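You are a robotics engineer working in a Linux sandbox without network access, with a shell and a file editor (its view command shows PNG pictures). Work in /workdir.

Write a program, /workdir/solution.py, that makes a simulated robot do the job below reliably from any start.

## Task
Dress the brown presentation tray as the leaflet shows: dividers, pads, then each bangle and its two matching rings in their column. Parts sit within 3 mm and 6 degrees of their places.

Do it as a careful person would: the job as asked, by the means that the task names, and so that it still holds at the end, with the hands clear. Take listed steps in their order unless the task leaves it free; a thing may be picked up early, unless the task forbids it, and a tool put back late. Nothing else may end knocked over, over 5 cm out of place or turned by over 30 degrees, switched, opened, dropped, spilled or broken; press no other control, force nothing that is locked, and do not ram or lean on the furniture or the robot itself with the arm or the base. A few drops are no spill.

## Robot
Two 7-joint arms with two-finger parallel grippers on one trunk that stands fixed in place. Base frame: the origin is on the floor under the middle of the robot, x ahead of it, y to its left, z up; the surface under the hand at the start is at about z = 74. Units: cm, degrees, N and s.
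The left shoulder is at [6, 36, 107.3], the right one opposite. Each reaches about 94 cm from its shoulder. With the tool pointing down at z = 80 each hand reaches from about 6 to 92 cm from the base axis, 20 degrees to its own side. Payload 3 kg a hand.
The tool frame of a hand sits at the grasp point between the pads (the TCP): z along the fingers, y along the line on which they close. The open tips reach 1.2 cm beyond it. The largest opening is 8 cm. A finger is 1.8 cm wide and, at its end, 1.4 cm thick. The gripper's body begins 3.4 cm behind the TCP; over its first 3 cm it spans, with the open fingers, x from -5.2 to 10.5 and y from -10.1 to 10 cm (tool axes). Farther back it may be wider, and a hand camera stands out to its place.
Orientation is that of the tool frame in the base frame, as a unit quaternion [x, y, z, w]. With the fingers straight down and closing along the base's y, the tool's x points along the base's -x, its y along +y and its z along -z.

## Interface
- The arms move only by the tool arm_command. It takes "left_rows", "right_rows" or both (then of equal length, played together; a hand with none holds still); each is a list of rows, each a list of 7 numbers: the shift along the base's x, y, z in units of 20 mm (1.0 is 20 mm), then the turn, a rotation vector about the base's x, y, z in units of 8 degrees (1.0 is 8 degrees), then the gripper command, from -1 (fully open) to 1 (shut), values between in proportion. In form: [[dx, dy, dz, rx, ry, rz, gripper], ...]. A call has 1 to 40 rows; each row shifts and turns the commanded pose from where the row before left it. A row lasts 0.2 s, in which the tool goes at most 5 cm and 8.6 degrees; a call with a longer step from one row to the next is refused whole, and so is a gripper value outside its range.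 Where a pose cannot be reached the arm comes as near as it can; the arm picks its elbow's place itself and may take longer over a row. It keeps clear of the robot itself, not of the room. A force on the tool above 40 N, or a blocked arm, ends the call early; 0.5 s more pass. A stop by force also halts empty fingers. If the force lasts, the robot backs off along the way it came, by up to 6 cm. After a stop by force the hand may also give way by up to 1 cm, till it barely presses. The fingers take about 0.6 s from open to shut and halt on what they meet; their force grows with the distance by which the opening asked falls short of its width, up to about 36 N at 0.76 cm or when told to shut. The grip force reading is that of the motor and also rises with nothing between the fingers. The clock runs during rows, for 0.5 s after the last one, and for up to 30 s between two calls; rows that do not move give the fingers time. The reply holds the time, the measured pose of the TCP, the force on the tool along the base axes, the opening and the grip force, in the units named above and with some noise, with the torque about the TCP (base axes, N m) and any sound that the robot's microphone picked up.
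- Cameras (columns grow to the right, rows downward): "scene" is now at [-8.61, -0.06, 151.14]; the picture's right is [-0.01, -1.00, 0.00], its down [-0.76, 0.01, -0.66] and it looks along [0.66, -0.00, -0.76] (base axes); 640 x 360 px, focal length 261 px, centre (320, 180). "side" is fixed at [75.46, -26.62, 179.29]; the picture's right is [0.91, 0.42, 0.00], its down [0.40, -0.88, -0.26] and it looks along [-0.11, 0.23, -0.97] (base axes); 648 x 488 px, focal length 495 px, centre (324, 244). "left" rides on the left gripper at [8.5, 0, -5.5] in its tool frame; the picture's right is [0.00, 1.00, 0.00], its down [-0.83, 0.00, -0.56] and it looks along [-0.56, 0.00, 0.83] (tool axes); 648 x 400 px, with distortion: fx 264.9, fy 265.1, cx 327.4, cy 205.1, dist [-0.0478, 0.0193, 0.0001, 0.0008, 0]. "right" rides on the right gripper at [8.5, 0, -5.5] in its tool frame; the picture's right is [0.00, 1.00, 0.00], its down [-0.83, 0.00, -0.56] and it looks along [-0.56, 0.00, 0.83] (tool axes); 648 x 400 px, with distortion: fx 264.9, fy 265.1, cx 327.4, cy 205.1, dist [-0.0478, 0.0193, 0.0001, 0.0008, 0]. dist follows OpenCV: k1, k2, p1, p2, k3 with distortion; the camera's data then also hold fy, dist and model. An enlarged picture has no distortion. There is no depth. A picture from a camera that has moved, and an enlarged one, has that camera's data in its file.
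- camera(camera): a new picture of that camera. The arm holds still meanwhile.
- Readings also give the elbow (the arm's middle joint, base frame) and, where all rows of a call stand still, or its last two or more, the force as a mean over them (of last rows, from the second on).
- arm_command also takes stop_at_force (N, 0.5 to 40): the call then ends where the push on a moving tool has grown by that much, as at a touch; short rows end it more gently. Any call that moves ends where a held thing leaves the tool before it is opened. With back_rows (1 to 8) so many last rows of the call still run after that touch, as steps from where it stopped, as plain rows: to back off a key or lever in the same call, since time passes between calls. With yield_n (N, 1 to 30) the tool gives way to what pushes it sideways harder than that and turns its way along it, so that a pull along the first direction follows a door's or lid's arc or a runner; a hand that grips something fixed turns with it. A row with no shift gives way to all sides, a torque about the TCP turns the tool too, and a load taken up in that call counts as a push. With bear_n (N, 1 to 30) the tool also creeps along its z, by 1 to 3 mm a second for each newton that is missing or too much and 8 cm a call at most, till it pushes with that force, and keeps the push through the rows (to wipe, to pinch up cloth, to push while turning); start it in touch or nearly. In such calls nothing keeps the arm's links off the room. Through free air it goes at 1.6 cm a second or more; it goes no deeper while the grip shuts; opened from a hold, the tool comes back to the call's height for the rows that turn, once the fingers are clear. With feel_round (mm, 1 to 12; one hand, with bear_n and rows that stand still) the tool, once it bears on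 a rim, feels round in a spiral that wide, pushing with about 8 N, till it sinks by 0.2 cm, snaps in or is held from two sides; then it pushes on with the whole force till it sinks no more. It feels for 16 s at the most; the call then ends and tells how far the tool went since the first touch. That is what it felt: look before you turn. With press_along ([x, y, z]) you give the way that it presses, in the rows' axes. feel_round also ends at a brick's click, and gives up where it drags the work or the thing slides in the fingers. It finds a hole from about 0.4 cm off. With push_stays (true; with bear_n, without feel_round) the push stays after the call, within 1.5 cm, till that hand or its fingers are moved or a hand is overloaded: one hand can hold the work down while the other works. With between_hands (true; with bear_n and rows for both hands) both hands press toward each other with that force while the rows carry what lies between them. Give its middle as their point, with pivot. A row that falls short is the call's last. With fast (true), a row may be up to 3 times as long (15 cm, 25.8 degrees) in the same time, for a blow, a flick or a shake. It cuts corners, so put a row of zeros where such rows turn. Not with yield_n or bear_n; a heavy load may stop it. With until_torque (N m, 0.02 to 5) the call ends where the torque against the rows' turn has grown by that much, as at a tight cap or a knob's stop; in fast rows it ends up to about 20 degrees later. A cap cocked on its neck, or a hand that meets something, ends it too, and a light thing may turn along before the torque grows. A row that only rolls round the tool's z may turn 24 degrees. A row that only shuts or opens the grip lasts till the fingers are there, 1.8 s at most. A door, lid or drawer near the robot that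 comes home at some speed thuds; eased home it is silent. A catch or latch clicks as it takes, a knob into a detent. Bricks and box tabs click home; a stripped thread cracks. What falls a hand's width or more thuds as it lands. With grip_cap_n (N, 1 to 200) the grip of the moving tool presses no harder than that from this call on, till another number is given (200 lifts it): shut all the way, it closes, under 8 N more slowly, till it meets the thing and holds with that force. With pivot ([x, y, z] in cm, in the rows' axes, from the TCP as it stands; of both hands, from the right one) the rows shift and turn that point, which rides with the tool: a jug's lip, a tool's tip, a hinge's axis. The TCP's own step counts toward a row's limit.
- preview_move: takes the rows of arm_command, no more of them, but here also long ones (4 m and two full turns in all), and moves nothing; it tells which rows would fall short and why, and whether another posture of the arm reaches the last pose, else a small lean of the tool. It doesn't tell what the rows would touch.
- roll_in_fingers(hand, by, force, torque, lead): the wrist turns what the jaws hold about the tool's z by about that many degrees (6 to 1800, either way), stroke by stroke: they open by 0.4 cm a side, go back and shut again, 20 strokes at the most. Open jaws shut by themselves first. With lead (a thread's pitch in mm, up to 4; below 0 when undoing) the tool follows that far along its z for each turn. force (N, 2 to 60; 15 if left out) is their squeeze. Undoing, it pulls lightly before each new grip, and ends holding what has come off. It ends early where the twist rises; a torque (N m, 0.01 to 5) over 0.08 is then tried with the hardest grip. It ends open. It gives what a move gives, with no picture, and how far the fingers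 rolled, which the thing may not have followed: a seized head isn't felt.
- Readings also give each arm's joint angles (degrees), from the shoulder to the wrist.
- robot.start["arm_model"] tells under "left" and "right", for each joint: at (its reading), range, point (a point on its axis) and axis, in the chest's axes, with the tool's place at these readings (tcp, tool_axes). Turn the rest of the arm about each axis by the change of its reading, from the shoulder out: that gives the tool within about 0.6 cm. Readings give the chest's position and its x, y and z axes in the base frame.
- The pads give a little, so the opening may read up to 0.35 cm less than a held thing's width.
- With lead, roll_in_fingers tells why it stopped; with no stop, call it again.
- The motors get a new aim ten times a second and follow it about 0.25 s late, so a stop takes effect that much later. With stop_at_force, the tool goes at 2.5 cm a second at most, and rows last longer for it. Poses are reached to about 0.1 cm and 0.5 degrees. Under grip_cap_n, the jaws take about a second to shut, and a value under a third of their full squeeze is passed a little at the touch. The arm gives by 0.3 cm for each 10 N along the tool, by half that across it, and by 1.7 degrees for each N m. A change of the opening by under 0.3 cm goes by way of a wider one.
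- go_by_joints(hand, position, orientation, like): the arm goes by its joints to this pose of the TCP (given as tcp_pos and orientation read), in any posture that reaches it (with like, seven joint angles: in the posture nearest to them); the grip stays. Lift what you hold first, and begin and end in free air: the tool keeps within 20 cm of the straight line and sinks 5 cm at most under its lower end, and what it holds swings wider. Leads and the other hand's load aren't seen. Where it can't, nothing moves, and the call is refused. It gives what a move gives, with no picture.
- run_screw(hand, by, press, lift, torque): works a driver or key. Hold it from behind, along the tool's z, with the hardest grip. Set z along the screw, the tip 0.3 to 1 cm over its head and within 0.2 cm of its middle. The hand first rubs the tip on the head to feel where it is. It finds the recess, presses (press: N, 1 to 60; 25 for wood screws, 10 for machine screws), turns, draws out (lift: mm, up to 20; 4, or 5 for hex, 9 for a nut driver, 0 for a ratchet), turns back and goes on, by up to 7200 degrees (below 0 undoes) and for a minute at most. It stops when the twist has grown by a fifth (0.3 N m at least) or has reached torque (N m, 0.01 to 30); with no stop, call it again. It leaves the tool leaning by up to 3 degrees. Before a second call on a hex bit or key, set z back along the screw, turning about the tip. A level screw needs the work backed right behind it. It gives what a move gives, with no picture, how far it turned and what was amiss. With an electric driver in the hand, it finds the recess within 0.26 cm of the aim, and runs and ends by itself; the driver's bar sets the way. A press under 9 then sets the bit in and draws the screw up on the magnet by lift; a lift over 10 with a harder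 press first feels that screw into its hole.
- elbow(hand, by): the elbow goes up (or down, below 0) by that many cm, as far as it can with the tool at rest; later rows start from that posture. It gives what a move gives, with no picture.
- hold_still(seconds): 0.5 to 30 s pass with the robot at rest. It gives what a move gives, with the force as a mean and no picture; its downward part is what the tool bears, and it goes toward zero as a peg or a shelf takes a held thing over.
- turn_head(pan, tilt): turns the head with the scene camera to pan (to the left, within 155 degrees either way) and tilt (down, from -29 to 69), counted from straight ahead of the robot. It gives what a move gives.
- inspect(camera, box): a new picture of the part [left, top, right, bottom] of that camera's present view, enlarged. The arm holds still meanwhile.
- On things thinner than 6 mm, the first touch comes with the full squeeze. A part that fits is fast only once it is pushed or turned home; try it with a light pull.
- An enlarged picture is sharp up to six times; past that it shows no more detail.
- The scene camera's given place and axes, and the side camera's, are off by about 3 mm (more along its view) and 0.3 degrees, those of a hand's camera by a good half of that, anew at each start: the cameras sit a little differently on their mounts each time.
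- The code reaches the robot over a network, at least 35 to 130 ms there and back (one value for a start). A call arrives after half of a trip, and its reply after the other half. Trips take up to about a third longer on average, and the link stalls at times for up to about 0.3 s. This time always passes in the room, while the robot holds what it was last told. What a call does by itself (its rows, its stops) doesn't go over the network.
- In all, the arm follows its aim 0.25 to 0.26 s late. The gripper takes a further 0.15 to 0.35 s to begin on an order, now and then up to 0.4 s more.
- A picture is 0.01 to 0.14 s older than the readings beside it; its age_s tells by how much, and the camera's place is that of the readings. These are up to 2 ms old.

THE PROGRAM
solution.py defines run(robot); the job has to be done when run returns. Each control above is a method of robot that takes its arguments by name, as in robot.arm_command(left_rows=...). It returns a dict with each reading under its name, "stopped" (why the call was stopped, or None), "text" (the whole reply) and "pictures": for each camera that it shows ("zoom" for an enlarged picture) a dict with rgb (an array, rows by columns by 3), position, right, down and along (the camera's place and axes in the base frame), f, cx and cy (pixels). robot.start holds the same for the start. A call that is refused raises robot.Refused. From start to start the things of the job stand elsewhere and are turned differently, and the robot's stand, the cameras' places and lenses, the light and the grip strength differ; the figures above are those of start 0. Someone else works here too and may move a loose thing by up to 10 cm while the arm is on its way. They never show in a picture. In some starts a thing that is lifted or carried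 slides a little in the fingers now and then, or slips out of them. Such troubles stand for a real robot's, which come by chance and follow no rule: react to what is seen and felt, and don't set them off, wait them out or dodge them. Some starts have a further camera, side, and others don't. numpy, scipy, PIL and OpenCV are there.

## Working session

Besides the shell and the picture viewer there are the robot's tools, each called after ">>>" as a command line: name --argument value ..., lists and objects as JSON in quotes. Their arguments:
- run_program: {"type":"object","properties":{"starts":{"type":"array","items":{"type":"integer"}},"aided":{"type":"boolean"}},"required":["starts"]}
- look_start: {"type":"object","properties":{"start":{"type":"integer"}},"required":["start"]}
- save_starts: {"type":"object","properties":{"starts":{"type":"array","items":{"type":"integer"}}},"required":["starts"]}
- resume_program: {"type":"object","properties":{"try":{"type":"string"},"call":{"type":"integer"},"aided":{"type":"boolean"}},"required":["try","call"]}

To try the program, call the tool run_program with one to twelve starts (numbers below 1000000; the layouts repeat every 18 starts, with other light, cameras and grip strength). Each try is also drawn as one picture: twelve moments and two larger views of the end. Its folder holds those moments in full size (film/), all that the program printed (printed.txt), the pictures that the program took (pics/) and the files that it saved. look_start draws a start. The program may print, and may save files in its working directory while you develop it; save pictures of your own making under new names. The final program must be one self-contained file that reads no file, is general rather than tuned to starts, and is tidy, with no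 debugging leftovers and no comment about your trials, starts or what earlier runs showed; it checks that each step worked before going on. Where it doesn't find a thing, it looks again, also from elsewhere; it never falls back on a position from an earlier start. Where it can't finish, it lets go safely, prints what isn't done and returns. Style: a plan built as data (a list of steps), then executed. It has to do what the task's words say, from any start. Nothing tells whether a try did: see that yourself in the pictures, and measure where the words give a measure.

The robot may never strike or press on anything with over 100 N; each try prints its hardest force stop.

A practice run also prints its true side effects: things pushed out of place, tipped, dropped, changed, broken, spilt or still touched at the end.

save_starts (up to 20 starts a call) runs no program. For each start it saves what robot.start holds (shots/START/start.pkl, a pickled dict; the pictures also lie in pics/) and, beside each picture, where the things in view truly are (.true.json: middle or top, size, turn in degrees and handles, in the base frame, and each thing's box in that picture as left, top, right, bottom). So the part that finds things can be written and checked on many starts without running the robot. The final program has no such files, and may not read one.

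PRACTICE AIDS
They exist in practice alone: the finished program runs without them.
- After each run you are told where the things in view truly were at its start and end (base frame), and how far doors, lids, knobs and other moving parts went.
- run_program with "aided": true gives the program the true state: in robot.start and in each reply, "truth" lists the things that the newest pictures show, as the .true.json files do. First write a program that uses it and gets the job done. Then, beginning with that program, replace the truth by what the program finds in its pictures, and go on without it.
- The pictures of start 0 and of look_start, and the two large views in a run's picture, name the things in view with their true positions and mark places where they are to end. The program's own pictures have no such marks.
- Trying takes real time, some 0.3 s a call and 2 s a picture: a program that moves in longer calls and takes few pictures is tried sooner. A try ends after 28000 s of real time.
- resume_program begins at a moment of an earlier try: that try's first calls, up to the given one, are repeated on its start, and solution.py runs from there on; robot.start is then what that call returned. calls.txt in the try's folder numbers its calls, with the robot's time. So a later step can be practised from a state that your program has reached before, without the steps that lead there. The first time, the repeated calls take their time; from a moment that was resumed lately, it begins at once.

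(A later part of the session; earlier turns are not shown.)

```bash
cd /workdir && cat src/d_hand.py src/g_job.py
```

```text
# ------------------------------------------------------------------ the hands
# A hand's pose has its origin at the TCP, z back along the fingers, y along the line on which they
# close and x away from the camera.

FLIP = np.diag([-1.0, 1.0, -1.0])
UP = np.array([0.0, 0.0, 1.0])
CAMERA, SIGHT = np.array([-8.5, 0.0, 5.5]), np.array([0.56, 0.0, -0.83])
TIPS, WIDEST, FULL_STRETCH = 1.2, 8.0, 71.2
BODY = [Box((-2.6, 2.6), (-10.2, 10.2), (3.5, 12)), Box((-11, -2), (-1.6, 1.6), (5, 10.5)),
        Box((2, 5.4), (-4, 4), (4.5, 8.5)), Box((-7.5, 7.5), (-7.5, 7.5), (11, 26))]


class Trouble(Exception):
    """Something didn't go as planned."""


def finger(opening, side):
    pieces = ((0.0, 1.45, (-TIPS, 0.8)), (0.4, 2.05, (0.8, 2.1)), (0.0, 2.65, (2.1, 3.5)))
    return [Box((-0.9, 0.9), (side * (opening / 2 + a), side * (opening / 2 + b)), z) for a, b, z in pieces]


def corners_of(boxes, margin=0.0):
    return np.vstack([grid(*zip(box.low - margin, box.high + margin)) for box in boxes])


class Hand:
    def __init__(self, robot, side):
        self.robot, self.side, self.sign = robot, side, 1 if side == "left" else -1
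        self.shoulder = np.array(robot.start["chest position"]) + [6, 36 * self.sign, 0]
        self.home = pose(self.shoulder + [34, 6 * self.sign, 3])
        self.white = white_of(robot.start["pictures"][side])
        self.mount = np.zeros(6)
        self.read(robot.start)
        self.aim, self.opening = self.pose, min(self.width, WIDEST)

    def read(self, reply):
        axes = Rotation.from_quat(reply[self.side + "_orientation"]).as_matrix()
        self.pose = pose(reply[self.side + "_tcp_pos"], axes @ FLIP)
        self.elbow = np.array(reply[self.side + "_elbow"])
        self.width = reply[self.side + "_width"]
        self.force = np.array(reply[self.side + "_contact_force"])
        self.moment = np.array(reply[self.side + "_moment"])

    @property
    def place(self):
        return self.pose[:3, 3]

    # What the arm can do.

    def bearing(self, point):
        return float(np.degrees(np.arctan2(point[1] - self.shoulder[1], point[0] - self.shoulder[0])))

    def twist(self, H):
        """The last joint's angle from the middle of its range."""
        return wrapped(yaw_of(H) - self.bearing(H[:3, 3]) + 45 * self.sign)

    def heading(self, H):
        """The yaw, counted the way that the last joint has to turn."""
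        return self.twist(H) + self.bearing(H[:3, 3]) - 45 * self.sign

    def stretch(self, H):
        """The distance from the shoulder to the wrist."""
        flange = H[:3, 3] + 20.7 * H[:3, 2] - self.shoulder
        along = flange @ H[:3, 2]
        return float(np.hypot(along, np.linalg.norm(flange - along * H[:3, 2]) - 8.8))

    def reaches(self, H):
        return H[2, 2] > 0.6 and 22 < self.stretch(H) < FULL_STRETCH and abs(self.twist(H)) < 145

    def path(self, A, B, stride):
        """The poses after A up to B, a row apart."""
        yaws = np.array([self.heading(A), self.heading(B)])
        tilts = np.array([turn_vector(H[:3, :3] @ turn([0, 0, -yaw])) for H, yaw in zip((A, B), yaws)])
        angle = np.hypot(np.ptp(yaws), np.linalg.norm(tilts[1] - tilts[0]))
        count = int(max(np.linalg.norm(B[:3, 3] - A[:3, 3]) / stride, angle / 7.5)) + 1
        shares = [np.array([1 - k / count, k / count]) for k in range(1, count + 1)]
        return [pose(s @ [A[:3, 3], B[:3, 3]], turn(s @ tilts) @ turn([0, 0, s @ yaws])) for s in shares]

    def rows(self, poses):
        grip = float(np.clip(1 - 2 * self.opening / WIDEST, -1, 1))
        return [[*map(float, (B[:3, 3] - A[:3, 3]) / 2), *map(float, turn_vector(B[:3, :3] @ A[:3, :3].T) / 8), grip]
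                for A, B in zip(poses, poses[1:])]

    def can_follow(self, targets):
        poses = [self.aim]
        for target in targets:
            poses += self.path(poses[-1], target, 100)[::-8][::-1]
        try:
            reply = self.robot.preview_move(**{self.side + "_rows": self.rows(poses)})
        except self.robot.Refused:
            return True
        return "fall short" not in reply["text"]

    # Moves.

    def play(self, poses, **options):
        """Runs the poses as rows, and keeps track of the pose that the arm is aiming at. Tells what stopped it."""
        reply = self.robot.arm_command(**{self.side + "_rows": self.rows([self.aim] + poses)}, **options)
        self.read(reply)
        start, self.aim = self.aim, poses[-1]
        error = difference(self.aim, self.pose)
        if reply["stopped"] or "bear_n" in options or not within(error, 0.7, 3):
            self.aim = self.pose
        elif np.linalg.norm(self.aim[:3, 3] - start[:3, 3]) > 1 and np.linalg.norm(self.force) < 2.5:
            self.aim = nudged(self.aim, 0.3 * error)
        return reply["stopped"]

    def go(self, *targets, stride=3.5, rest=0):
        """Moves through free air."""
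        for waypoints in (targets, targets[-1:]):
            poses = []
            for target in waypoints:
                poses += self.path(poses[-1] if poses else self.aim, target, stride)
            poses += poses[-1:] * rest
            for first in range(0, len(poses), 40):
                stopped = self.play(poses[first:first + 40])
                if stopped:
                    raise Trouble(stopped.split(";")[0])
            error = difference(targets[-1], self.pose)
            if within(error, 0.7, 3):
                return
            if not within(error, 3, 12):
                break
        raise Trouble(f"the {self.side} arm fell short")

    def steady(self, target):
        """Works the small error of a move out, as far as the joints' friction lets it."""
        for _ in range(5):
            error = (target[:3, 3] - self.place) * [1, 1, 0]
            if np.linalg.norm(error) < 0.06:
                return
            self.play([shifted(self.aim, 0.6 * error)] * 2)

    def feel(self, target, force=4.0):
        """Moves slowly to the target, or till it touches something. Tells whether it did."""
        start = self.aim
        stride = max(0.25, np.linalg.norm(target[:3, 3] - start[:3, 3]) / 30)
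        stopped = self.play(self.path(start, target, stride)[:39] + [target], stop_at_force=force)
        if stopped:
            way = target[:3, 3] - start[:3, 3]
            share = np.clip((self.place - start[:3, 3]) @ way / (way @ way + 1e-9), 0, 1)
            on_line = nudged(start, share * difference(start, target))
            if np.linalg.norm(on_line[:3, 3] - self.place) < 0.4:
                self.aim = on_line
        return bool(stopped)

    def grip(self, opening, **options):
        self.opening = opening
        self.play([self.aim], **options)

    def raise_elbow(self):
        """Undoes the elbow's drift to one side, where it would come near the wall or block the head's view."""
        sideways = unit(np.cross(UP, self.place - self.shoulder))
        if abs((self.elbow - self.shoulder) @ sideways) > 7:
            self.read(self.robot.elbow(hand=self.side, by=20))
            self.aim = self.pose

    def look(self):
        """A picture from the hand's camera, with the fingers masked."""
        view = View(self.robot.camera(camera=self.side)["pictures"][self.side], self.mount, self.white, self.side)
        for side in (-1, 1):
            view.cover(apply(self.pose, corners_of(finger(self.width, side), 0.1)))
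        return view


# ------------------------------------------------------------------ the plan

# goal: the part's pose in the tray's axes; needs: the steps that have to be done before
Step = namedtuple("Step", "name kind colour goal needs")


def make_plan():
    """The leaflet's steps. Each column has a bangle in one row and its two rings in the other."""
    columns = [("left", PITCH, "red", PITCH / 2), ("middle", 0.0, "yellow", -PITCH / 2), ("right", -PITCH, "green", PITCH / 2)]
    sides = [("left", 1), ("right", -1)]
    plan = [Step("long divider", LONG, "pink", pose(yaw=90), [])]
    plan += [Step(f"{side} short divider", SHORT, "pink", pose([0, s * PITCH / 2, 0]), ["long divider"]) for side, s in sides]
    dividers = [step.name for step in plan]
    plan += [Step(f"{name} bangle pad", BANGLE_PAD, "cream", pose([x, y, 0]), dividers) for name, y, _, x in columns]
    plan += [Step(f"{name} ring pad", RING_PAD, "cream", pose([-x, y, 0]), dividers) for name, y, _, x in columns]
    plan += [Step(f"{colour} bangle", BANGLE, colour, pose([x, y, PAD_HEIGHT + BANGLE.rest]), [f"{name} bangle pad"])
             for name, y, colour, x in columns]
    plan += [Step(f"{side} {colour} ring", RING, colour, pose([-x, y + s * PEG_OFFSET, PAD_HEIGHT + RING.rest]), [f"{name} ring pad"])
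             for name, y, colour, x in columns for side, s in sides]
    return plan


# ------------------------------------------------------------------ doing it

ATTEMPTS, ROUNDS = 8, 2
CARRY_HEIGHT = 5.5                      # of the lowest point of a load, over the tray's floor

# Over its place: the height of a thing's origin where it first can touch something.
ENTRY = {LONG.name: RIM, SHORT.name: RIM, BANGLE_PAD.name: DIVIDER_HEIGHT, RING_PAD.name: DIVIDER_HEIGHT,
         BANGLE.name: 2.2, RING.name: 3.0}


class Job:
    def __init__(self, robot, plan):
        self.hands = [Hand(robot, "left"), Hand(robot, "right")]
        self.bench = Bench(robot, plan)
        self.planner = Planner(self.bench, self.hands)

    # Getting about.

    def travel(self, hand, target, hang=TIPS + 1.5):
        """Takes the hand to the target, high enough for what hangs below it; the other hand makes way."""
        self.make_way(hand)
        if not within(difference(hand.aim, target), 0.3, 1):
            if hand.opening:
                hand.raise_elbow()
            height = self.bench.tray.place[2] + CARRY_HEIGHT + hang
            hand.go(*self.planner.route(hand, target, height), stride=3.5 if hand.opening else 2.5, rest=2)

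    def park(self, hand):
        if np.linalg.norm(hand.place - hand.home[:3, 3]) > 2:
            hand.raise_elbow()
            if self.bench.tray:
                hand.go(*self.planner.route(hand, hand.home, self.bench.tray.place[2] + 14))
            else:
                hand.go(shifted(hand.aim, UP * max(hand.home[2, 3] - 10 - hand.place[2], 0)), hand.home)
            hand.raise_elbow()

    def make_way(self, hand=None):
        """Parks the hands, but for this one."""
        for other in self.hands:
            if other is not hand:
                self.park(other)

    def view_from(self, hand, H):
        """A picture from that pose, or None where there is none or the hand can't get there."""
        self.make_way(hand)
        if H is None or not hand.can_follow([H]):
            return None
        hand.opening = WIDEST
        self.travel(hand, H)
        return hand.look()

    def side_view(self, hand, point, yaw):
        """A picture of the point that looks along the yaw, one way or the other, or None."""
        return self.view_from(hand, self.planner.viewpoint(hand, point, 19, wrapped(yaw - hand.bearing(point), 180)))

    def close_views(self, point):
        """Two pictures of a point, at right angles. The tray is measured anew by them."""
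        hand = min(self.hands, key=lambda hand: abs(hand.shoulder[1] - point[1]))
        views = [view for view in (self.side_view(hand, point, yaw) for yaw in (0, 90)) if view]
        self.bench.follow_tray(views)
        return views

    def sweep_view(self, points):
        """A picture of these points from the hand on their side, or None."""
        middle = points.mean(0)
        for hand in sorted(self.hands, key=lambda hand: abs(hand.shoulder[1] - middle[1])):
            view = self.view_from(hand, self.planner.viewpoint(hand, middle, 27))
            if view:
                return view
        return None

    # Finding things.

    def measure_tray(self, hand):
        """Looks at the tray from several sides, which also tells how the hand's camera sits."""
        bench = self.bench
        sides = ((21, 75 * hand.sign, 0), (24, 0, 0), (19, -75 * hand.sign, 0), (19, -110 * hand.sign, 24))
        views = [self.view_from(hand, self.planner.viewpoint(hand, bench.tray.place + RIM * UP, *side)) for side in sides]
        views = [view for view in views if view]
        if len(views) < 2:
            raise Trouble(f"the {hand.side} hand can't look at the tray")
        rough = refine(TRAY.shape, bench.tray.pose, views, (0.8, 0.8, 0.4, 0.1, 0.1, 1.0))
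        fit, mount = calibrate(TRAY.shape, pose(rough.pose[:3, 3], yaw=yaw_of(rough.pose)), views)
        if fit.quality < 0.5:
            raise Trouble(f"the {hand.side} hand doesn't see the tray where the head does")
        hand.mount, bench.tray.pose = mount, fit.pose

    def prepare(self):
        """Finds the tray, sets all three cameras right by it, and then looks for the parts."""
        bench = self.bench
        self.make_way()
        bench.find_furniture()
        seen = bench.tray.pose
        for hand in self.hands:
            self.measure_tray(hand)
        self.make_way()
        if not within(difference(seen, bench.find_tray()), 0.4, 1.5):
            raise Trouble("the tray has been moved")
        bench.correct(seen)
        bench.survey(DIVIDERS + PADS + BANDS, bench.zoom, bench.tray.place)
        bench.holders = [Thing(HOLDERS[thing.kind.name], thing.pose) for thing in bench.loose if thing.kind.name in HOLDERS]

    def find_tray_again(self):
        """Lets the head look for the tray. Tells whether it has been moved."""
        self.make_way()
        T = self.bench.find_tray()
        moved = not within(difference(self.bench.tray.pose, T), 0.4, 1.5)
        if moved:
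            self.bench.move_tray(T)
        return moved

    def look_at_tray(self, hand, H, hang=TIPS + 1.5):
        """A picture from H, by which the tray is measured anew. If it has been moved, H goes along."""
        local = inverse(self.bench.tray.pose) @ H
        for last in (False, True):
            self.travel(hand, self.bench.tray.pose @ local, hang)
            view = hand.look()
            if self.bench.follow_tray([view]) or last:
                return view
            self.find_tray_again()

    def searches(self, thing, view):
        """Ever wider and slower searches for a thing: what each finds, and how good a find makes the next needless."""
        bench, kind, blockers = self.bench, thing.kind, self.bench.blockers(thing)
        step = 0.2 if kind is RING else 0.3
        if thing.quality:
            yield filter(None, [recognise(kind, thing.pose, view, blockers, (0.5, 0.5, 0.5, 5, 5, 3))]), 0.7
            yield spot(kind, view, thing.place + grid(span(-2, 2, step), span(-2, 2, step), [0]), step, blockers, 2), 0.45
        around = bench.places_near(kind, thing.place, 12, step, 0.2)
        yield spot(kind, view, around, step, blockers, 5), 0.45 if thing.quality else 0.7
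        heaped = np.vstack([bench.places_near(kind, thing.place, 12, 1.5 * step, lift) for lift in (0.3, 1.3, 2.5)])
< truncated lines 321-397 >
    def approach(self, thing, goal):
        """Brings a hand close over the thing, looking on the way. Gives the move, and whether it ends at the goal."""
        views = []
        for _ in range(7):
            move, direct = self.choose(thing, goal)
            hand, planned = move.hand, thing.pose

            def pick():
                return thing.pose @ inverse(planned) @ move.pick

            if not views:
                hand.opening = WIDEST
                far = thing.kind in (*DIVIDERS, RING) and self.side_view(hand, thing.place, yaw_of(move.pick) + 90)
                if not far:
                    self.travel(hand, shifted(move.pick, 9 * UP))
                views = [far or hand.look()]
                self.sight(thing, views[0])
                if not within(difference(planned, thing.pose), 2, 10):
                    continue
            hand.opening = move.grasp.wide
            self.travel(hand, shifted(pick(), 4 * UP))
            views.append(hand.look())
            if not self.locate(thing, views):
                views = []
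            elif within(difference(planned, thing.pose), 2, 10):
                points = self.bench.points_near(thing.place, thing)
                if len(views) > 2 or self.bench.crowding(pick(), hand.opening, points) < 0.25:
                    return move._replace(pick=pick()), direct
        thing.quality = 0
        raise Trouble("it doesn't show clearly")

    def take(self, move, way=UP):
        """Comes in against the way and grips. Gives the thing's pose in the hand."""
        hand, hold = move.hand, move.grasp.hold
        hand.go(shifted(move.pick, 3 * way))
        if hand.feel(shifted(move.pick, -0.5 * hold.flat * way)) and (hand.place - move.pick[:3, 3]) @ way > 0.3:
            self.planner.blocked.append(move.pick)
            raise Trouble("the fingers met something on the way down")
        hand.grip(0)
        if not max(hold.width - 0.45, 0.12) < hand.width < hold.width + 0.3:
            self.planner.blocked.append(move.pick)
            raise Trouble(f"the fingers closed to {hand.width} cm")
        return pose(apply(inverse(hand.pose), move.pick[:3, 3]) * [1, 0, 1]) @ inverse(move.grasp.frame)

    @staticmethod
    def holds(move):
        width = move.grasp.hold.width
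        return not move.hand.opening and max(width - 0.7, 0.12) < move.hand.width < width + 0.3

    def check_hold(self, move):
        if not self.holds(move):
            raise Trouble("it slipped out of the fingers")

    def hand_over(self, thing, move, held, goal):
        """Holds out a divider that lay flat, for the other hand to grip its faces. Gives that hand's move and hold."""
        giver, shape = move.hand, thing.kind.shape
        self.travel(giver, pose(move.put[:3, 3], giver.aim[:3, :3]))
        giver.go(move.put, rest=2)
        views = [giver.look()]
        self.check_hold(move)
        thing.pose = refine(shape, giver.pose @ held, views, (0.4, 0.1, 0.2, 8, 2, 5), (), inverse(held)).pose
        onward, planned = self.planner.take_over(thing, giver, goal), thing.pose
        taker, way = onward.hand, onward.pick[:3, 2]
        try:
            taker.opening = 4.5
            for back in (18, 4):
                taker.raise_elbow()
                taker.go(shifted(onward.pick, back * way), rest=3)
            views.append(taker.look())
            thing.pose = refine(shape, thing.pose, views, (0.2, 0.3, 0.2, 3, 1, 2)).pose
            onward = onward._replace(pick=thing.pose @ inverse(planned) @ onward.pick)
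            held = self.take(onward, way)
        except Exception:
            self.withdraw(taker)
            raise
        return onward, held

    @staticmethod
    def withdraw(hand):
        hand.grip(4.5)
        hand.go(shifted(hand.aim, 16 * hand.aim[:3, 2]), stride=2)

    # Putting it down.

    def measure_hold(self, thing, move, held, view, doubtful):
        """The thing's pose in the hand, as the view shows it: where it was gripped, slid down a little, or swivelled."""
        hand, kind = move.hand, thing.kind
        thing.pose = hand.pose @ held
        views = [view, self.bench.tray_view(hand)] if kind in DIVIDERS else [view]
        frame = inverse(thing.pose) @ pose(apply(thing.pose, move.grasp.hold.contact[:3, 3]), yaw=yaw_of(hand.pose))
        roll, spin = (0.3, 0.3) if kind in DIVIDERS else (2.5, 1) if kind in BANDS else (0.5, 2)
        fit = refine(kind.shape, thing.pose, views, (0.12, 0.06, 0.12, roll, 2, spin), (), frame)
        for swivel in either_way(move.grasp.hold.swivels):
            start = nudged(thing.pose @ frame, [0, 0, 0, 0, swivel, 0]) @ inverse(frame)
            slid = refine(kind.shape, start, views, (0.15 if kind is RING else 0.5, 0.06, 0.6, roll, 6, 2 * spin), (), frame)
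            fit = slid if slid.quality > fit.quality + 0.04 else fit
        if fit.quality > CREDIBLE:
            thing.pose = nearest_copy(kind, fit.pose, thing.pose)
        elif doubtful:
            raise Trouble("it has turned in the fingers")
        return inverse(hand.pose) @ thing.pose

    def press_home(self, move, target, gap, reaches):
        """Lowers a thing to within gap of the target, feeling round where it stands on an edge. Tells whether it got there."""
        hand = move.hand
        hand.feel(shifted(target, -0.4 * UP), 3 if move.grasp.hold.drop else 5)
        for reach in reaches:
            self.check_hold(move)
            if hand.place[2] > target[2, 3] + gap:
                hand.play([hand.aim] * 2, bear_n=8, feel_round=reach, press_along=[0, 0, -1])
        self.check_hold(move)
        return hand.place[2] < target[2, 3] + gap

    @staticmethod
    def ease_off(hand, target):
        """Lifts the fingers just clear of what they stand on, right over the target."""
        clear = shifted(target, UP * (hand.place[2] + 0.2 - target[2, 3]))
        hand.go(clear, rest=1)
        hand.steady(clear)

    def put(self, thing, move, held, goal):
        """Carries the thing to the goal (in the tray's axes) and sets it down there, still in the fingers."""
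        hand, hold, kind, bench = move.hand, move.grasp.hold, thing.kind, self.bench
        planned = inverse(bench.tray.pose) @ move.put
        like = planned @ held
        hang = move.put[2, 3] - (move.put @ held)[2, 3] + kind.rest + hold.droop
        show = move.put
        if kind is SHORT:
            turned = [pose(move.put[:3, 3], turn([0, 0, yaw]) @ move.put[:3, :3]) for yaw in (-90, 90)]
            show = min(turned, key=lambda H: abs(hand.heading(H) - hand.heading(hand.aim)) + 999 * (not hand.reaches(H)))
        show = inverse(bench.tray.pose) @ shifted(show, UP * (bench.tray.place[2] + CARRY_HEIGHT + hang - show[2, 3]))
        for tries in range(3):
            if tries == 1:
                self.find_tray_again()
            thing.pose = bench.tray.pose @ show @ held
            view = self.look_at_tray(hand, bench.tray.pose @ show, hang)
            self.check_hold(move)
            held = self.measure_hold(thing, move, held, view, doubtful=tries > 0)
            target = bench.tray.pose @ nearest_copy(kind, goal, like) @ inverse(held)
            if tilt_of(inverse(bench.tray.pose @ planned) @ target) > 10 and not self.planner.has_room(move, target, thing):
                raise Trouble("it has swivelled too far in the fingers")
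            entry = shifted(target, UP * (ENTRY[kind.name] + 0.5))
            hand.go(shifted(entry, UP * max(hand.place[2] - entry[2, 3], 0)), entry, stride=1.5, rest=1)
            if self.press_home(move, target, 0.4 + 1.1 * hold.drop, {BANGLE.name: (), RING.name: (4,)}.get(kind.name, (2, 2, 3))):
                if kind in BANDS:
                    self.ease_off(hand, target)
                thing.pose = hand.pose @ held
                return
            hand.go(shifted(hand.aim, 2.5 * UP), stride=1.0)
        raise Trouble("it doesn't go into its place")

    def set_down(self, thing, move, H):
        """Puts the thing aside, with the hand at H; if the way there is barred, right where the hand is."""
        hand = move.hand
        try:
            hand.go(shifted(hand.aim, 2 * UP), stride=1.0)
            self.travel(hand, shifted(H, 2 * UP), hang=3.5 + move.grasp.hold.droop)
        finally:
            self.check_hold(move)
            hand.feel(shifted(hand.aim, UP * (H[2, 3] - 1.2 - hand.aim[2, 3])), 3)
            thing.pose = hand.pose @ inverse(move.grasp.setting) @ (LYING if move.grasp.hold.flat else np.eye(4))

    def let_go(self, thing, move):
        """Opens the fingers and lifts them away. If they have lost the thing, it is to be looked for on their way."""
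        hand = move.hand
        if not hand.opening and not self.holds(move):
            back = (move.pick[:3, 3] - hand.place) * [1, 1, 0]
            place = (hand.pose @ inverse(move.grasp.frame))[:3, 3] + unit(back) * min(np.linalg.norm(back) / 2, 6)
            thing.pose, thing.quality = pose(self.bench.resting_place(thing.kind, place), yaw=yaw_of(thing.pose)), 0
        hand.grip(min(max(move.grasp.hold.slack, hand.opening, hand.width + 0.5), WIDEST))
        self.clear(hand)

    @staticmethod
    def clear(hand):
        hand.go(shifted(hand.aim, 3 * UP), stride=1.0)
        hand.opening = WIDEST
        hand.go(shifted(hand.aim, 4 * UP), rest=3)

    def draw(self, thing, move):
        """Presses the fingertips on the thing and draws it along."""
        hand, way = move.hand, move.put[:3, 3] - move.pick[:3, 3]
        hand.opening = move.grasp.wide
        self.travel(hand, shifted(move.pick, 2.5 * UP))
        hand.steady(shifted(move.pick, 2.5 * UP))
        try:
            if hand.feel(shifted(move.pick, -0.6 * UP)):
                poses = hand.path(hand.aim, shifted(hand.aim, way), 0.2)
                hand.play(poses + poses[-1:] * 2, bear_n=3, press_along=[0, 0, -1])
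                thing.pose = shifted(thing.pose, way)
        finally:
            self.clear(hand)

    # Checking.

    def sits_right(self, step, thing, views, slack):
        """Measures a thing that should be in its place: as if it lay there, and as if it might not."""
        goal, shape, blockers = self.bench.tray.pose @ step.goal, step.kind.shape, self.bench.blockers(thing)
        seated = refine(shape, goal, views, (0.2, 0.2, 0.03, 0.2, 0.2, 1.5), blockers)
        free = refine(shape, goal, views, (0.4, 0.4, 0.8, 0.5 if step.kind in DIVIDERS else 5, 5, 3), blockers)
        fit = free if free.quality > seated.quality + 0.17 else seated
        thing.pose, thing.quality = nearest_copy(step.kind, fit.pose, goal), fit.quality
        return fit.quality > 0.3 and within(difference(goal, thing.pose), (0.2 if step.kind is BANGLE else 0.3) + slack, 4)

    def in_place(self, step, thing, hand):
        """Checks the thing that the hand has just let go of; if need be, also from the side."""
        views = [self.look_at_tray(hand, hand.aim)]
        if step.kind not in DIVIDERS and self.sits_right(step, thing, views, -0.05):
            return True
        views += filter(None, [self.side_view(hand, apply(self.bench.tray.pose, step.goal[:3, 3]) + UP, yaw_of(hand.pose) + 90)])
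        self.bench.follow_tray(views)
        return self.sits_right(step, thing, views, 0)

    def review(self):
        """Looks over the tray once more. What has left its place counts as loose again."""
        bench, middle = self.bench, self.bench.tray.place + UP
        self.find_tray_again()
        views = [self.view_from(hand, self.planner.viewpoint(hand, middle, 24, 45 * hand.sign)) for hand in self.hands]
        views = [view for view in views if view]
        bench.follow_tray(views)
        for step in bench.plan:
            thing = bench.placed.get(step.name)
            if thing and not self.sits_right(step, thing, views, 0.1):
                if not self.sits_right(step, thing, self.close_views(apply(bench.tray.pose, step.goal[:3, 3]) + UP), 0.1):
                    print(f"{step.name}: it has left its place")
                    bench.loose.append(bench.placed.pop(step.name))

    # A step.

    def carry(self, thing, step):
        """Brings the thing to its place, or first to a handier spot. Gives the hand, and whether it was its place."""
        goal = self.bench.tray.pose @ step.goal
        move, direct = self.approach(thing, goal)
        try:
            held = self.take(move)
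            if move.grasp.hold.flat and direct:
                giver = move.hand
                move, held = self.hand_over(thing, move, held, goal)
                self.withdraw(giver)
            if direct:
                self.put(thing, move, held, step.goal)
            else:
                self.set_down(thing, move, move.put)
        except Exception:
            if self.holds(move):
                self.set_down(thing, move, self.planner.put_aside(thing, move))
            raise
        finally:
            self.let_go(thing, move)
        return move.hand, direct

    def attempt(self, step):
        bench = self.bench
        thing = self.find(step)
        if thing.kind is RING and bench.is_in_tray(thing):
            self.locate(thing, self.close_views(thing.place))
        drag = self.planner.drag(thing, bench.tray.pose @ step.goal)
        if drag:
            self.draw(thing, drag)
        hand, direct = (drag.hand, True) if drag and thing.kind is BANGLE else self.carry(thing, step)
        if not direct:
            hand, direct = self.carry(thing, step)
        if not (direct and self.in_place(step, thing, hand)):
            raise Trouble("it doesn't sit in its place")
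        thing.pose = bench.tray.pose @ step.goal
        bench.loose.remove(thing)
        bench.placed[step.name] = thing

    def is_due(self, step):
        """Whether a step is still to do, what it needs is there, and nothing lies on top of it."""
        placed = self.bench.placed
        covered = any(step.name in other.needs and other.name in placed for other in self.bench.plan)
        return step.name not in placed and not covered and all(name in placed for name in step.needs)


def persist(name, action, *arguments):
    """Tries an action till it works. Tells whether it did."""
    for _ in range(ATTEMPTS):
        try:
            action(*arguments)
            return True
        except Exception as trouble:
            print(f"{name}: {trouble}")
    return False


def run(robot):
    plan = make_plan()
    job = Job(robot, plan)
    if persist("finding the tray", job.prepare):
        for _ in range(ROUNDS):
            for step in filter(job.is_due, plan):
                persist(step.name, job.attempt, step)
            persist("looking it over", job.review)
            if not any(map(job.is_due, plan)):
                break
    persist("clearing the hands", job.make_way)
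    undone = [step.name for step in plan if step.name not in job.bench.placed]
    print("Not done: " + ", ".join(undone) if undone else "The tray is dressed.")
```

```bash
cd /workdir && sed -n 150,236p src/g_job.py; cat src/f_planner.py
```

```text
        if thing.quality:
            yield filter(None, [recognise(kind, thing.pose, view, blockers, (0.5, 0.5, 0.5, 5, 5, 3))]), 0.7
            yield spot(kind, view, thing.place + grid(span(-2, 2, step), span(-2, 2, step), [0]), step, blockers, 2), 0.45
        around = bench.places_near(kind, thing.place, 12, step, 0.2)
        yield spot(kind, view, around, step, blockers, 5), 0.45 if thing.quality else 0.7
        heaped = np.vstack([bench.places_near(kind, thing.place, 12, 1.5 * step, lift) for lift in (0.3, 1.3, 2.5)])
        yield spot(kind, view, heaped, 1.5 * step, blockers, 5, True), 0.55
        for place in stains(thing, view, around, blockers) if kind is RING else ():
            closer = view.enlarged(bench.robot, place + grid((-4, 4), (-4, 4), [0]))
            yield spot(kind, closer, heaped[np.linalg.norm(heaped - place, axis=1) < 2.5], 1.5 * step, blockers, 3, True), 0.45

    def sight(self, thing, view):
        """Finds the thing in the view, where it was or near by. If it isn't there, it is forgotten."""
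        bench, kind = self.bench, thing.kind
        best, score = None, 0.3 if kind is RING else 0.42
        for sightings, enough in self.searches(thing, view) if view else ():
            for seen in sightings:
                if seen.colour == thing.colour and bench.likelihood(seen, thing) > score:
                    best, score = seen, bench.likelihood(seen, thing)
            if score > enough:
                break
        if not best:
            bench.loose.remove(thing)
            bench.mirages.append(thing)
            raise Trouble("it isn't where it was")
        sunk, ray = max(bench.resting_place(kind, best.place)[2] - best.place[2], 0), view.eye - best.place
        found = nearest_copy(kind, shifted(best.pose, sunk * ray / ray[2]), thing.pose)
        stayed = thing.quality and within(difference(thing.pose, found), 1.2, 10)
        thing.pose, thing.quality = found, best.quality
        if bench.is_in_tray(thing):
            bench.follow_tray([view])
        if kind in DIVIDERS and not stayed:
            fit = triangulate(thing, [view, *self.close_views(thing.place)], bench.blockers(thing))
            thing.pose = nearest_copy(kind, fit.pose, found)

    def locate(self, thing, views):
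        """Measures the thing in views from afar and from close by. Tells whether the last one bears that out."""
        kind, blockers, starts = thing.kind, self.bench.blockers(thing), [thing.pose]
        if self.bench.is_in_tray(thing):
            self.bench.follow_tray(views)
        if kind is RING:
            ray = thing.place + span(-3, 3, 0.15)[:, None] * unit(thing.place - views[0].eye)
            starts += search(kind.shape, views[-1:], [thing.pose[:3, :3]], ray, 0.2, blockers)
        lean = 8 if kind is RING else 3
        doubt = (0.3, 0.3, 0.5, 0.5 if kind in DIVIDERS and tilt_of(thing.pose) < 5 else lean, lean, 2)
        fit = max((refine_at_rest(kind.shape, T, views, doubt, blockers) for T in starts), key=lambda fit: fit.quality)
        rest = self.bench.resting_place(kind, fit.pose[:3, 3])
        if kind is RING and -0.35 < fit.pose[2, 3] - rest[2] < 0.1 and tilt_of(fit.pose) < 15:
            fit = refine(kind.shape, pose(rest), views, (0.2, 0.2, 0.05, 0.4, 0.4, 2), blockers)
        if refine(kind.shape, fit.pose, views[-1:], (0.05, 0.05, 0.05, 0.5, 0.5, 0.5), blockers).quality < CREDIBLE:
            return False
        thing.pose = nearest_copy(kind, fit.pose, thing.pose)
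        return True

    def find(self, step):
        """A loose thing for the step: one that is known, or else one that a new look shows."""
        bench = self.bench
        for any_way, look in itertools.product((False, True), (bench.zoom, self.sweep_view)):
            if not bench.matching(step.kind, step.colour):
                if look == bench.zoom:
                    self.make_way()
                clues = [thing.place for thing in bench.loose + bench.mirages if thing.kind is step.kind]
                bench.survey((step.kind,), look, clues[-1] if clues else bench.tray.place, any_way)
        things = bench.matching(step.kind, step.colour)
        if not things:
            raise Trouble("it isn't to be seen")
        goal = apply(bench.tray.pose, step.goal[:3, 3])
        thing = min(things, key=lambda thing: np.linalg.norm(thing.place - goal) * (thing.quality > 0))
        if not thing.quality:
            self.sight(thing, self.sweep_view(thing.points))
        return thing

    # Taking a thing.

    def choose(self, thing, goal):
        moves, direct = self.planner.first_leg(thing, goal)
        for move in moves:
            self.make_way(move.hand)
            if move.hand.can_follow([shifted(move.pick, 8 * UP), move.pick, shifted(move.pick, 6 * UP), shifted(move.put, 6 * UP), move.put]):
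                return move, direct
        thing.quality = 0
        raise Trouble("no hand can bring it there")

    def approach(self, thing, goal):
        """Brings a hand close over the thing, looking on the way. Gives the move, and whether it ends at the goal."""
        views = []
        for _ in range(7):


# ------------------------------------------------------------------ how to take a thing and put it down

@dataclass
class Hold:
    """A way for the fingers to sit on a thing."""
    contact: np.ndarray                 # the middle between the fingers, with the hand's axes
    depth: float                        # how far the tips reach past it
    width: float                        # of what is between the fingers
    wide: float                         # the opening before gripping
    slack: float                        # the opening after letting go
    drop: float = 0.0                   # how far over its place it is let go, for the fingers' sake
    swivels: tuple = ()                 # by which it may turn between the fingers
    droop: float = 0.0                  # how much lower it hangs then
    lean: int = 32                      # how far the hand may lean about the line on which it closes
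    rolls: tuple = ()                   # how far it may be rolled against the thing
    cost: float = 0.0
    flat: bool = False                  # of a divider that lies flat, and has to change hands
    aside: bool = False                 # good only for putting it aside
    stance: np.ndarray = field(default_factory=pose)        # of the thing as it is put aside


LYING = pose([0, DIVIDER_HEIGHT / 2, 0.15], turn([90, 0, 0]))
ON_EDGE = pose([0, -PAD_SIDE / 2, 0], turn([55, 0, 0])) @ pose([0, PAD_SIDE / 2, 0])


def divider_holds(kind, offset, swivels, droop):
    """By its faces; or else by its edges, best near an end, which leaves room for the other hand."""
    holds = [Hold(pose([offset, 0, 1.7]), 0.8, 0.3, 1.9, 1.3, swivels=swivels, droop=droop, rolls=(4, 8, 20, 32))]
    for s, x in itertools.product((-1, 1), (kind.shape.high[0] - 1.2, 2.5, 0)):
        contact = pose([s * x, 0, DIVIDER_HEIGHT / 2], np.array([[-s, 0, 0], [0, 0, 1], [0, s, 0]]))
        holds.append(Hold(contact, -0.05, DIVIDER_HEIGHT, 4.0, 4.0, lean=16, rolls=(15, 30), cost=2,
                          flat=True, aside=x < 3, stance=LYING))
    return holds


def tipped_holds(*yaws):
    """For a pad that has tipped over: by its sides, to stand it on its lower edge so that it falls upright."""
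    return [Hold(pose(yaw=yaw) @ pose([0, 1.9, PAD_HEIGHT / 2], np.array([[0, s, 0], [0, 0, 1], [s, 0, 0]])),
                 0.8, PAD_SIDE, WIDEST, WIDEST, droop=2.5, lean=24, cost=4,
                 aside=True, stance=pose(yaw=yaw) @ ON_EDGE @ pose(yaw=-yaw))
            for yaw, s in itertools.product(yaws, (-1, 1))]


HOLDS = {LONG.name: divider_holds(LONG, 0.0, (10, 20), 1.5),
         SHORT.name: divider_holds(SHORT, -2.0, (12, 24, 36, 50), 5.5),
         BANGLE_PAD.name: [Hold(pose([0, 0, 2.3], yaw=45), 0.6, 5.0, 7.0, 5.45, rolls=(10, 20))],
         RING_PAD.name: [Hold(pose([0, PEG_OFFSET, 2.3], yaw=yaw), 0.8, 1.5, 3.6, 2.4, swivels=(12,), droop=1.5, rolls=(10, 20))
                         for yaw in (90, -90)] + tipped_holds(0, 90),
         BANGLE.name: [Hold(pose(), 0.45, 6.6, 8.0, 7.3, drop=1.35, lean=64)],
         RING.name: [Hold(pose(), 0.9, 2.42, 3.8, 3.1, drop=0.7),
                     Hold(pose(), 0.3, 2.42, 3.8, 3.1, drop=0.1, lean=64, cost=1),
                     Hold(pose(), 0.2, 2.42, 2.9, 3.1, drop=0.1, lean=48, cost=2.5)]}

# With the fingertips on top, to draw it along.
DRAGS = {BANGLE.name: [Hold(pose([0, 0, BANGLE.rest]), -0.2, 0.0, 5.7, 5.7, lean=16)],
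         RING.name: [Hold(pose([0, 0, RING.rest]), 0.1, 0.0, 0.1, 0.1, lean=16)]}

# The hand in the thing's axes. frame: once it is gripped; taking: before that, for the thing rolls
# into line with the fingers; setting: to put it aside, on a level place
Grasp = namedtuple("Grasp", "cost hold frame taking setting wide")
Move = namedtuple("Move", "cost hand grasp pick put")


def grasps(kind, holds=HOLDS):
    """All the ways to grip a kind of thing, plainest first."""
    found = []
    for hold in holds[kind.name]:
        def hand_at(lean, roll=0):
            return hold.contact @ pose(axes=turn([roll, 0, 0]) @ turn([0, lean, 0])) @ pose([0, 0, TIPS - hold.depth])

        for lean, roll in itertools.product(range(-hold.lean, hold.lean + 1, 8), either_way(hold.rolls)):
            cost = hold.cost + abs(lean) * (0.2 if kind is BANGLE_PAD else 0.1) + 1.5 * abs(roll) ** 0.5
            setting = hold.stance @ hand_at(np.clip(lean, -24, 24) if kind in BANDS else lean)
            if hold.flat:
                found.append(Grasp(cost, hold, hand_at(lean, roll), hand_at(lean, roll), setting, hold.wide))
            else:
                found.append(Grasp(cost, hold, hand_at(lean), hand_at(lean, roll), setting, hold.wide + abs(roll) / 25))
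    return sorted(found, key=lambda grasp: grasp.cost)


class Planner:
    def __init__(self, bench, hands):
        self.bench, self.hands = bench, hands
        self.blocked = []

    def pose_cost(self, hand, H, opening, points):
        failed = sum(np.linalg.norm(H[:3, 3] - B[:3, 3]) < 2.5 and abs(wrapped(yaw_of(H) - yaw_of(B), 180)) < 25
                     for B in self.blocked)
        return (10 * self.bench.crowding(H, opening, points) + 4 * failed + 0.3 * max(hand.stretch(H) - 68, 0)
                + 8 * abs(H[2, 1]) + (hand.twist(H) / 150) ** 4 + 0.01 * abs(H[1, 3] - hand.shoulder[1]))

    def has_room(self, move, H, thing):
        points = self.bench.points_near(H[:3, 3], thing)
        return move.hand.reaches(H) and self.bench.crowding(H, move.grasp.hold.slack, points) < 1

    def poses(self, hand, kind, T, frame, opening, points):
        """The hand's poses, each with its cost, that have this frame on a thing at T."""
        return [(self.pose_cost(hand, H, opening, points), H) for H in (copy @ frame for copy in copies(kind, T))
                if hand.reaches(H) and abs(H[2, 1]) < 0.4]

    def puts(self, hand, kind, grasp, goal, points, aside=False):
        if aside:
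            return self.poses(hand, kind, shifted(goal, UP * min(grasp.hold.drop, 0.7)), grasp.setting, grasp.hold.slack, points)
        if grasp.hold.flat:
            return [(0.0, self.meeting(hand) @ grasp.frame)]
        drop = grasp.hold.drop + abs(grasp.frame[2, 0]) * (kind in BANDS)
        return self.poses(hand, kind, shifted(goal, UP * drop), grasp.frame, grasp.hold.slack, points)

    def moves(self, thing, goal, aside=False):
        """The ways to bring the thing to the goal, best first."""
        here, there = (self.bench.points_near(T[:3, 3], thing) for T in (thing.pose, goal))
        moves = []
        for grasp, hand in itertools.product(grasps(thing.kind), self.hands):
            if len(moves) > 3 and grasp.cost > moves[3].cost:
                break
            if (thing.kind in DIVIDERS and not grasp.hold.flat) if aside else grasp.hold.aside:
                continue
            picks = self.poses(hand, thing.kind, thing.pose, grasp.taking, grasp.wide, here)
            puts = self.puts(hand, thing.kind, grasp, goal, there, aside) if picks else []
            for (a, pick), (b, put) in itertools.product(picks, puts):
                turning = abs(hand.heading(pick) - hand.heading(put)) + abs(hand.heading(pick) - hand.heading(hand.aim)) / 2
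                moves.append(Move(grasp.cost + a + b + 0.003 * turning, hand, grasp, pick, put))
            moves = sorted(moves, key=lambda move: move.cost)[:8]
        return moves

    def free_spots(self, thing):
        """Level places with room all round, in front of the tray."""
        bench, spots = self.bench, []
        others = cKDTree(np.vstack([other.points for other in bench.things(thing) if other is not bench.mat])[:, :2])
        for place in bench.places(thing.kind, (-33, -12), (-21, 21), 3):
            T = pose(place, yaw=yaw_of(bench.tray.pose) + 90)
            room = apply(T, np.maximum(thing.kind.shape.high + 1.5, 4.5) * grid((-1, 1), (-1, 1), [0])) * [1, 1, 0]
            level = not bench.mat or len(set(bench.mat.holds(room + UP * (bench.table + MAT_THICKNESS / 2)))) == 1
            if level and others.query(apply(T, thing.kind.shape.skin)[:, :2])[0].min() > 4.5:
                spots.append(T)
        return sorted(spots, key=lambda T: np.linalg.norm(T[:3, 3] - bench.tray.place))

    def first_leg(self, thing, goal):
        """The best moves, and whether they end at the goal, or at a spot from which the thing is better taken there."""
        direct = self.moves(thing, goal)
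        if direct and direct[0].cost < 5:
            return direct, True
        for spot in self.free_spots(thing)[:1]:
            start, first = thing.pose, self.moves(thing, spot, aside=True)
            thing.pose = spot @ LYING if thing.kind in DIVIDERS else spot
            second = self.moves(thing, goal)
            thing.pose = start
            if first and second and (not direct or first[0].cost + second[0].cost + 2 < direct[0].cost):
                return first, False
        return direct, True

    def put_aside(self, thing, move):
        """Where the hand can be rid of a thing that it holds."""
        for spot in self.free_spots(thing):
            puts = self.puts(move.hand, thing.kind, move.grasp, spot, self.bench.points_near(spot[:3, 3], thing), aside=True)
            if puts:
                return min(puts, key=lambda put: put[0] + 0.003 * abs(move.hand.heading(put[1]) - move.hand.heading(move.hand.aim)))[1]
        return move.pick

    def drag(self, thing, goal):
        """For a band that lies in a cell with no room for the fingers round it: the move that draws it to its goal
        (a bangle), or to where there is room (a ring). None for all else."""
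        kind, start, end = thing.kind, thing.place * [1, 1, 0], None
        if kind is BANGLE and np.linalg.norm(thing.place - goal[:3, 3]) < 1.2:
            end = goal[:3, 3]
        for pad in self.bench.placed.values():
            x, y, z = apply(inverse(pad.pose), thing.place)
            if kind is RING and pad.kind is RING_PAD and 1.3 < abs(x) < 3.6 and 0.5 < abs(y) < 3.6 and z < 2.3:
                start, end = (apply(pad.pose, [2.2 * np.sign(x), side, PAD_HEIGHT + kind.rest]) for side in (np.clip(y, -1.8, 1.8), 0))
                end -= (thing.place - start) * [0.5, 0.5, 0]
        if end is None:
            return None
        way, points = (end - start) * [1, 1, 0], self.bench.points_near(end, thing)
        lying = pose(end - way, yaw=yaw_of(goal))
        moves = [Move(grasp.cost + cost + self.pose_cost(hand, shifted(H, way), grasp.wide, points), hand, grasp, H, shifted(H, way))
                 for grasp, hand in itertools.product(grasps(kind, DRAGS), self.hands)
                 for cost, H in self.poses(hand, kind, lying, grasp.frame, grasp.wide, points)]
        return min(moves, key=lambda move: move.cost, default=None)

    def meeting(self, hand):
        """Where a hand holds out a divider that lay flat: with its top edge leaning toward the other hand."""
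        middle = hand.shoulder + [44, 8 - 36 * hand.sign, -13]
        return pose(middle, turn([45 * hand.sign, 0, 0]) @ turn([0, 0, 90 - 90 * hand.sign]))

    def take_over(self, thing, giver, goal):
        """The move by which the other hand takes the divider that is held out, with its camera on the free side."""
        hand, kind = self.hands[giver is self.hands[0]], thing.kind
        there, moves = self.bench.points_near(goal[:3, 3], thing), []
        for grasp in grasps(kind):
            if not grasp.hold.flat and np.allclose(grasp.frame, grasp.taking):
                pick = max((T @ grasp.frame for T in copies(kind, thing.pose)), key=lambda H: H[:3, 0] @ (giver.place - thing.place))
                moves += [Move(grasp.cost + cost, hand, grasp, pick, put) for cost, put in self.puts(hand, kind, grasp, goal, there)]
        if not moves:
            raise Trouble("the other hand can't bring it there")
        return min(moves, key=lambda move: move.cost)

    def viewpoint(self, hand, target, distance, yaw=0.0, least_lean=0):
        """A free pose from which the hand's camera looks at the target, or None."""
        bearing = hand.bearing(target)
        points = self.bench.points_near(target, radius=35)
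        for lean, extra in itertools.product(range(least_lean, 50, 8), (0, -30, 30)):
            axes = turn([0, 0, bearing]) @ turn([0, -lean, 0]) @ turn([0, 0, yaw + extra])
            H = pose(target - axes @ (CAMERA + distance * SIGHT), axes)
            if hand.reaches(H) and self.bench.crowding(H, WIDEST, points) < 0.3:
                return H
        return None

    def route(self, hand, target, height):
        """Waypoints to the target: up to the height, across, round the leaflet if need be, and down."""
        start, end = (shifted(H, UP * max(height - H[2, 3], 0)) for H in (hand.aim, target))
        points = self.bench.leaflet.points if self.bench.leaflet else np.zeros((0, 3))
        back = -12 * self.bench.tray.pose[:3, 0]
        routes = [[start, *before, *after, end] for before in ([], [shifted(start, back)]) for after in ([], [shifted(end, back)])]

        def cost(route):
            poses = [H for A, B in zip(route, route[1:]) for H in hand.path(A, B, 3)]
            return (max(self.bench.crowding(H, hand.opening, points) for H in poses) + 0.1 * len(route)
                    + max(max(hand.stretch(H) for H in poses) - FULL_STRETCH, 0))

        waypoints = [hand.aim] + min(routes, key=cost) + [target]
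        return [B for A, B in zip(waypoints, waypoints[1:]) if not np.allclose(A, B, atol=0.02)] or [target]
```

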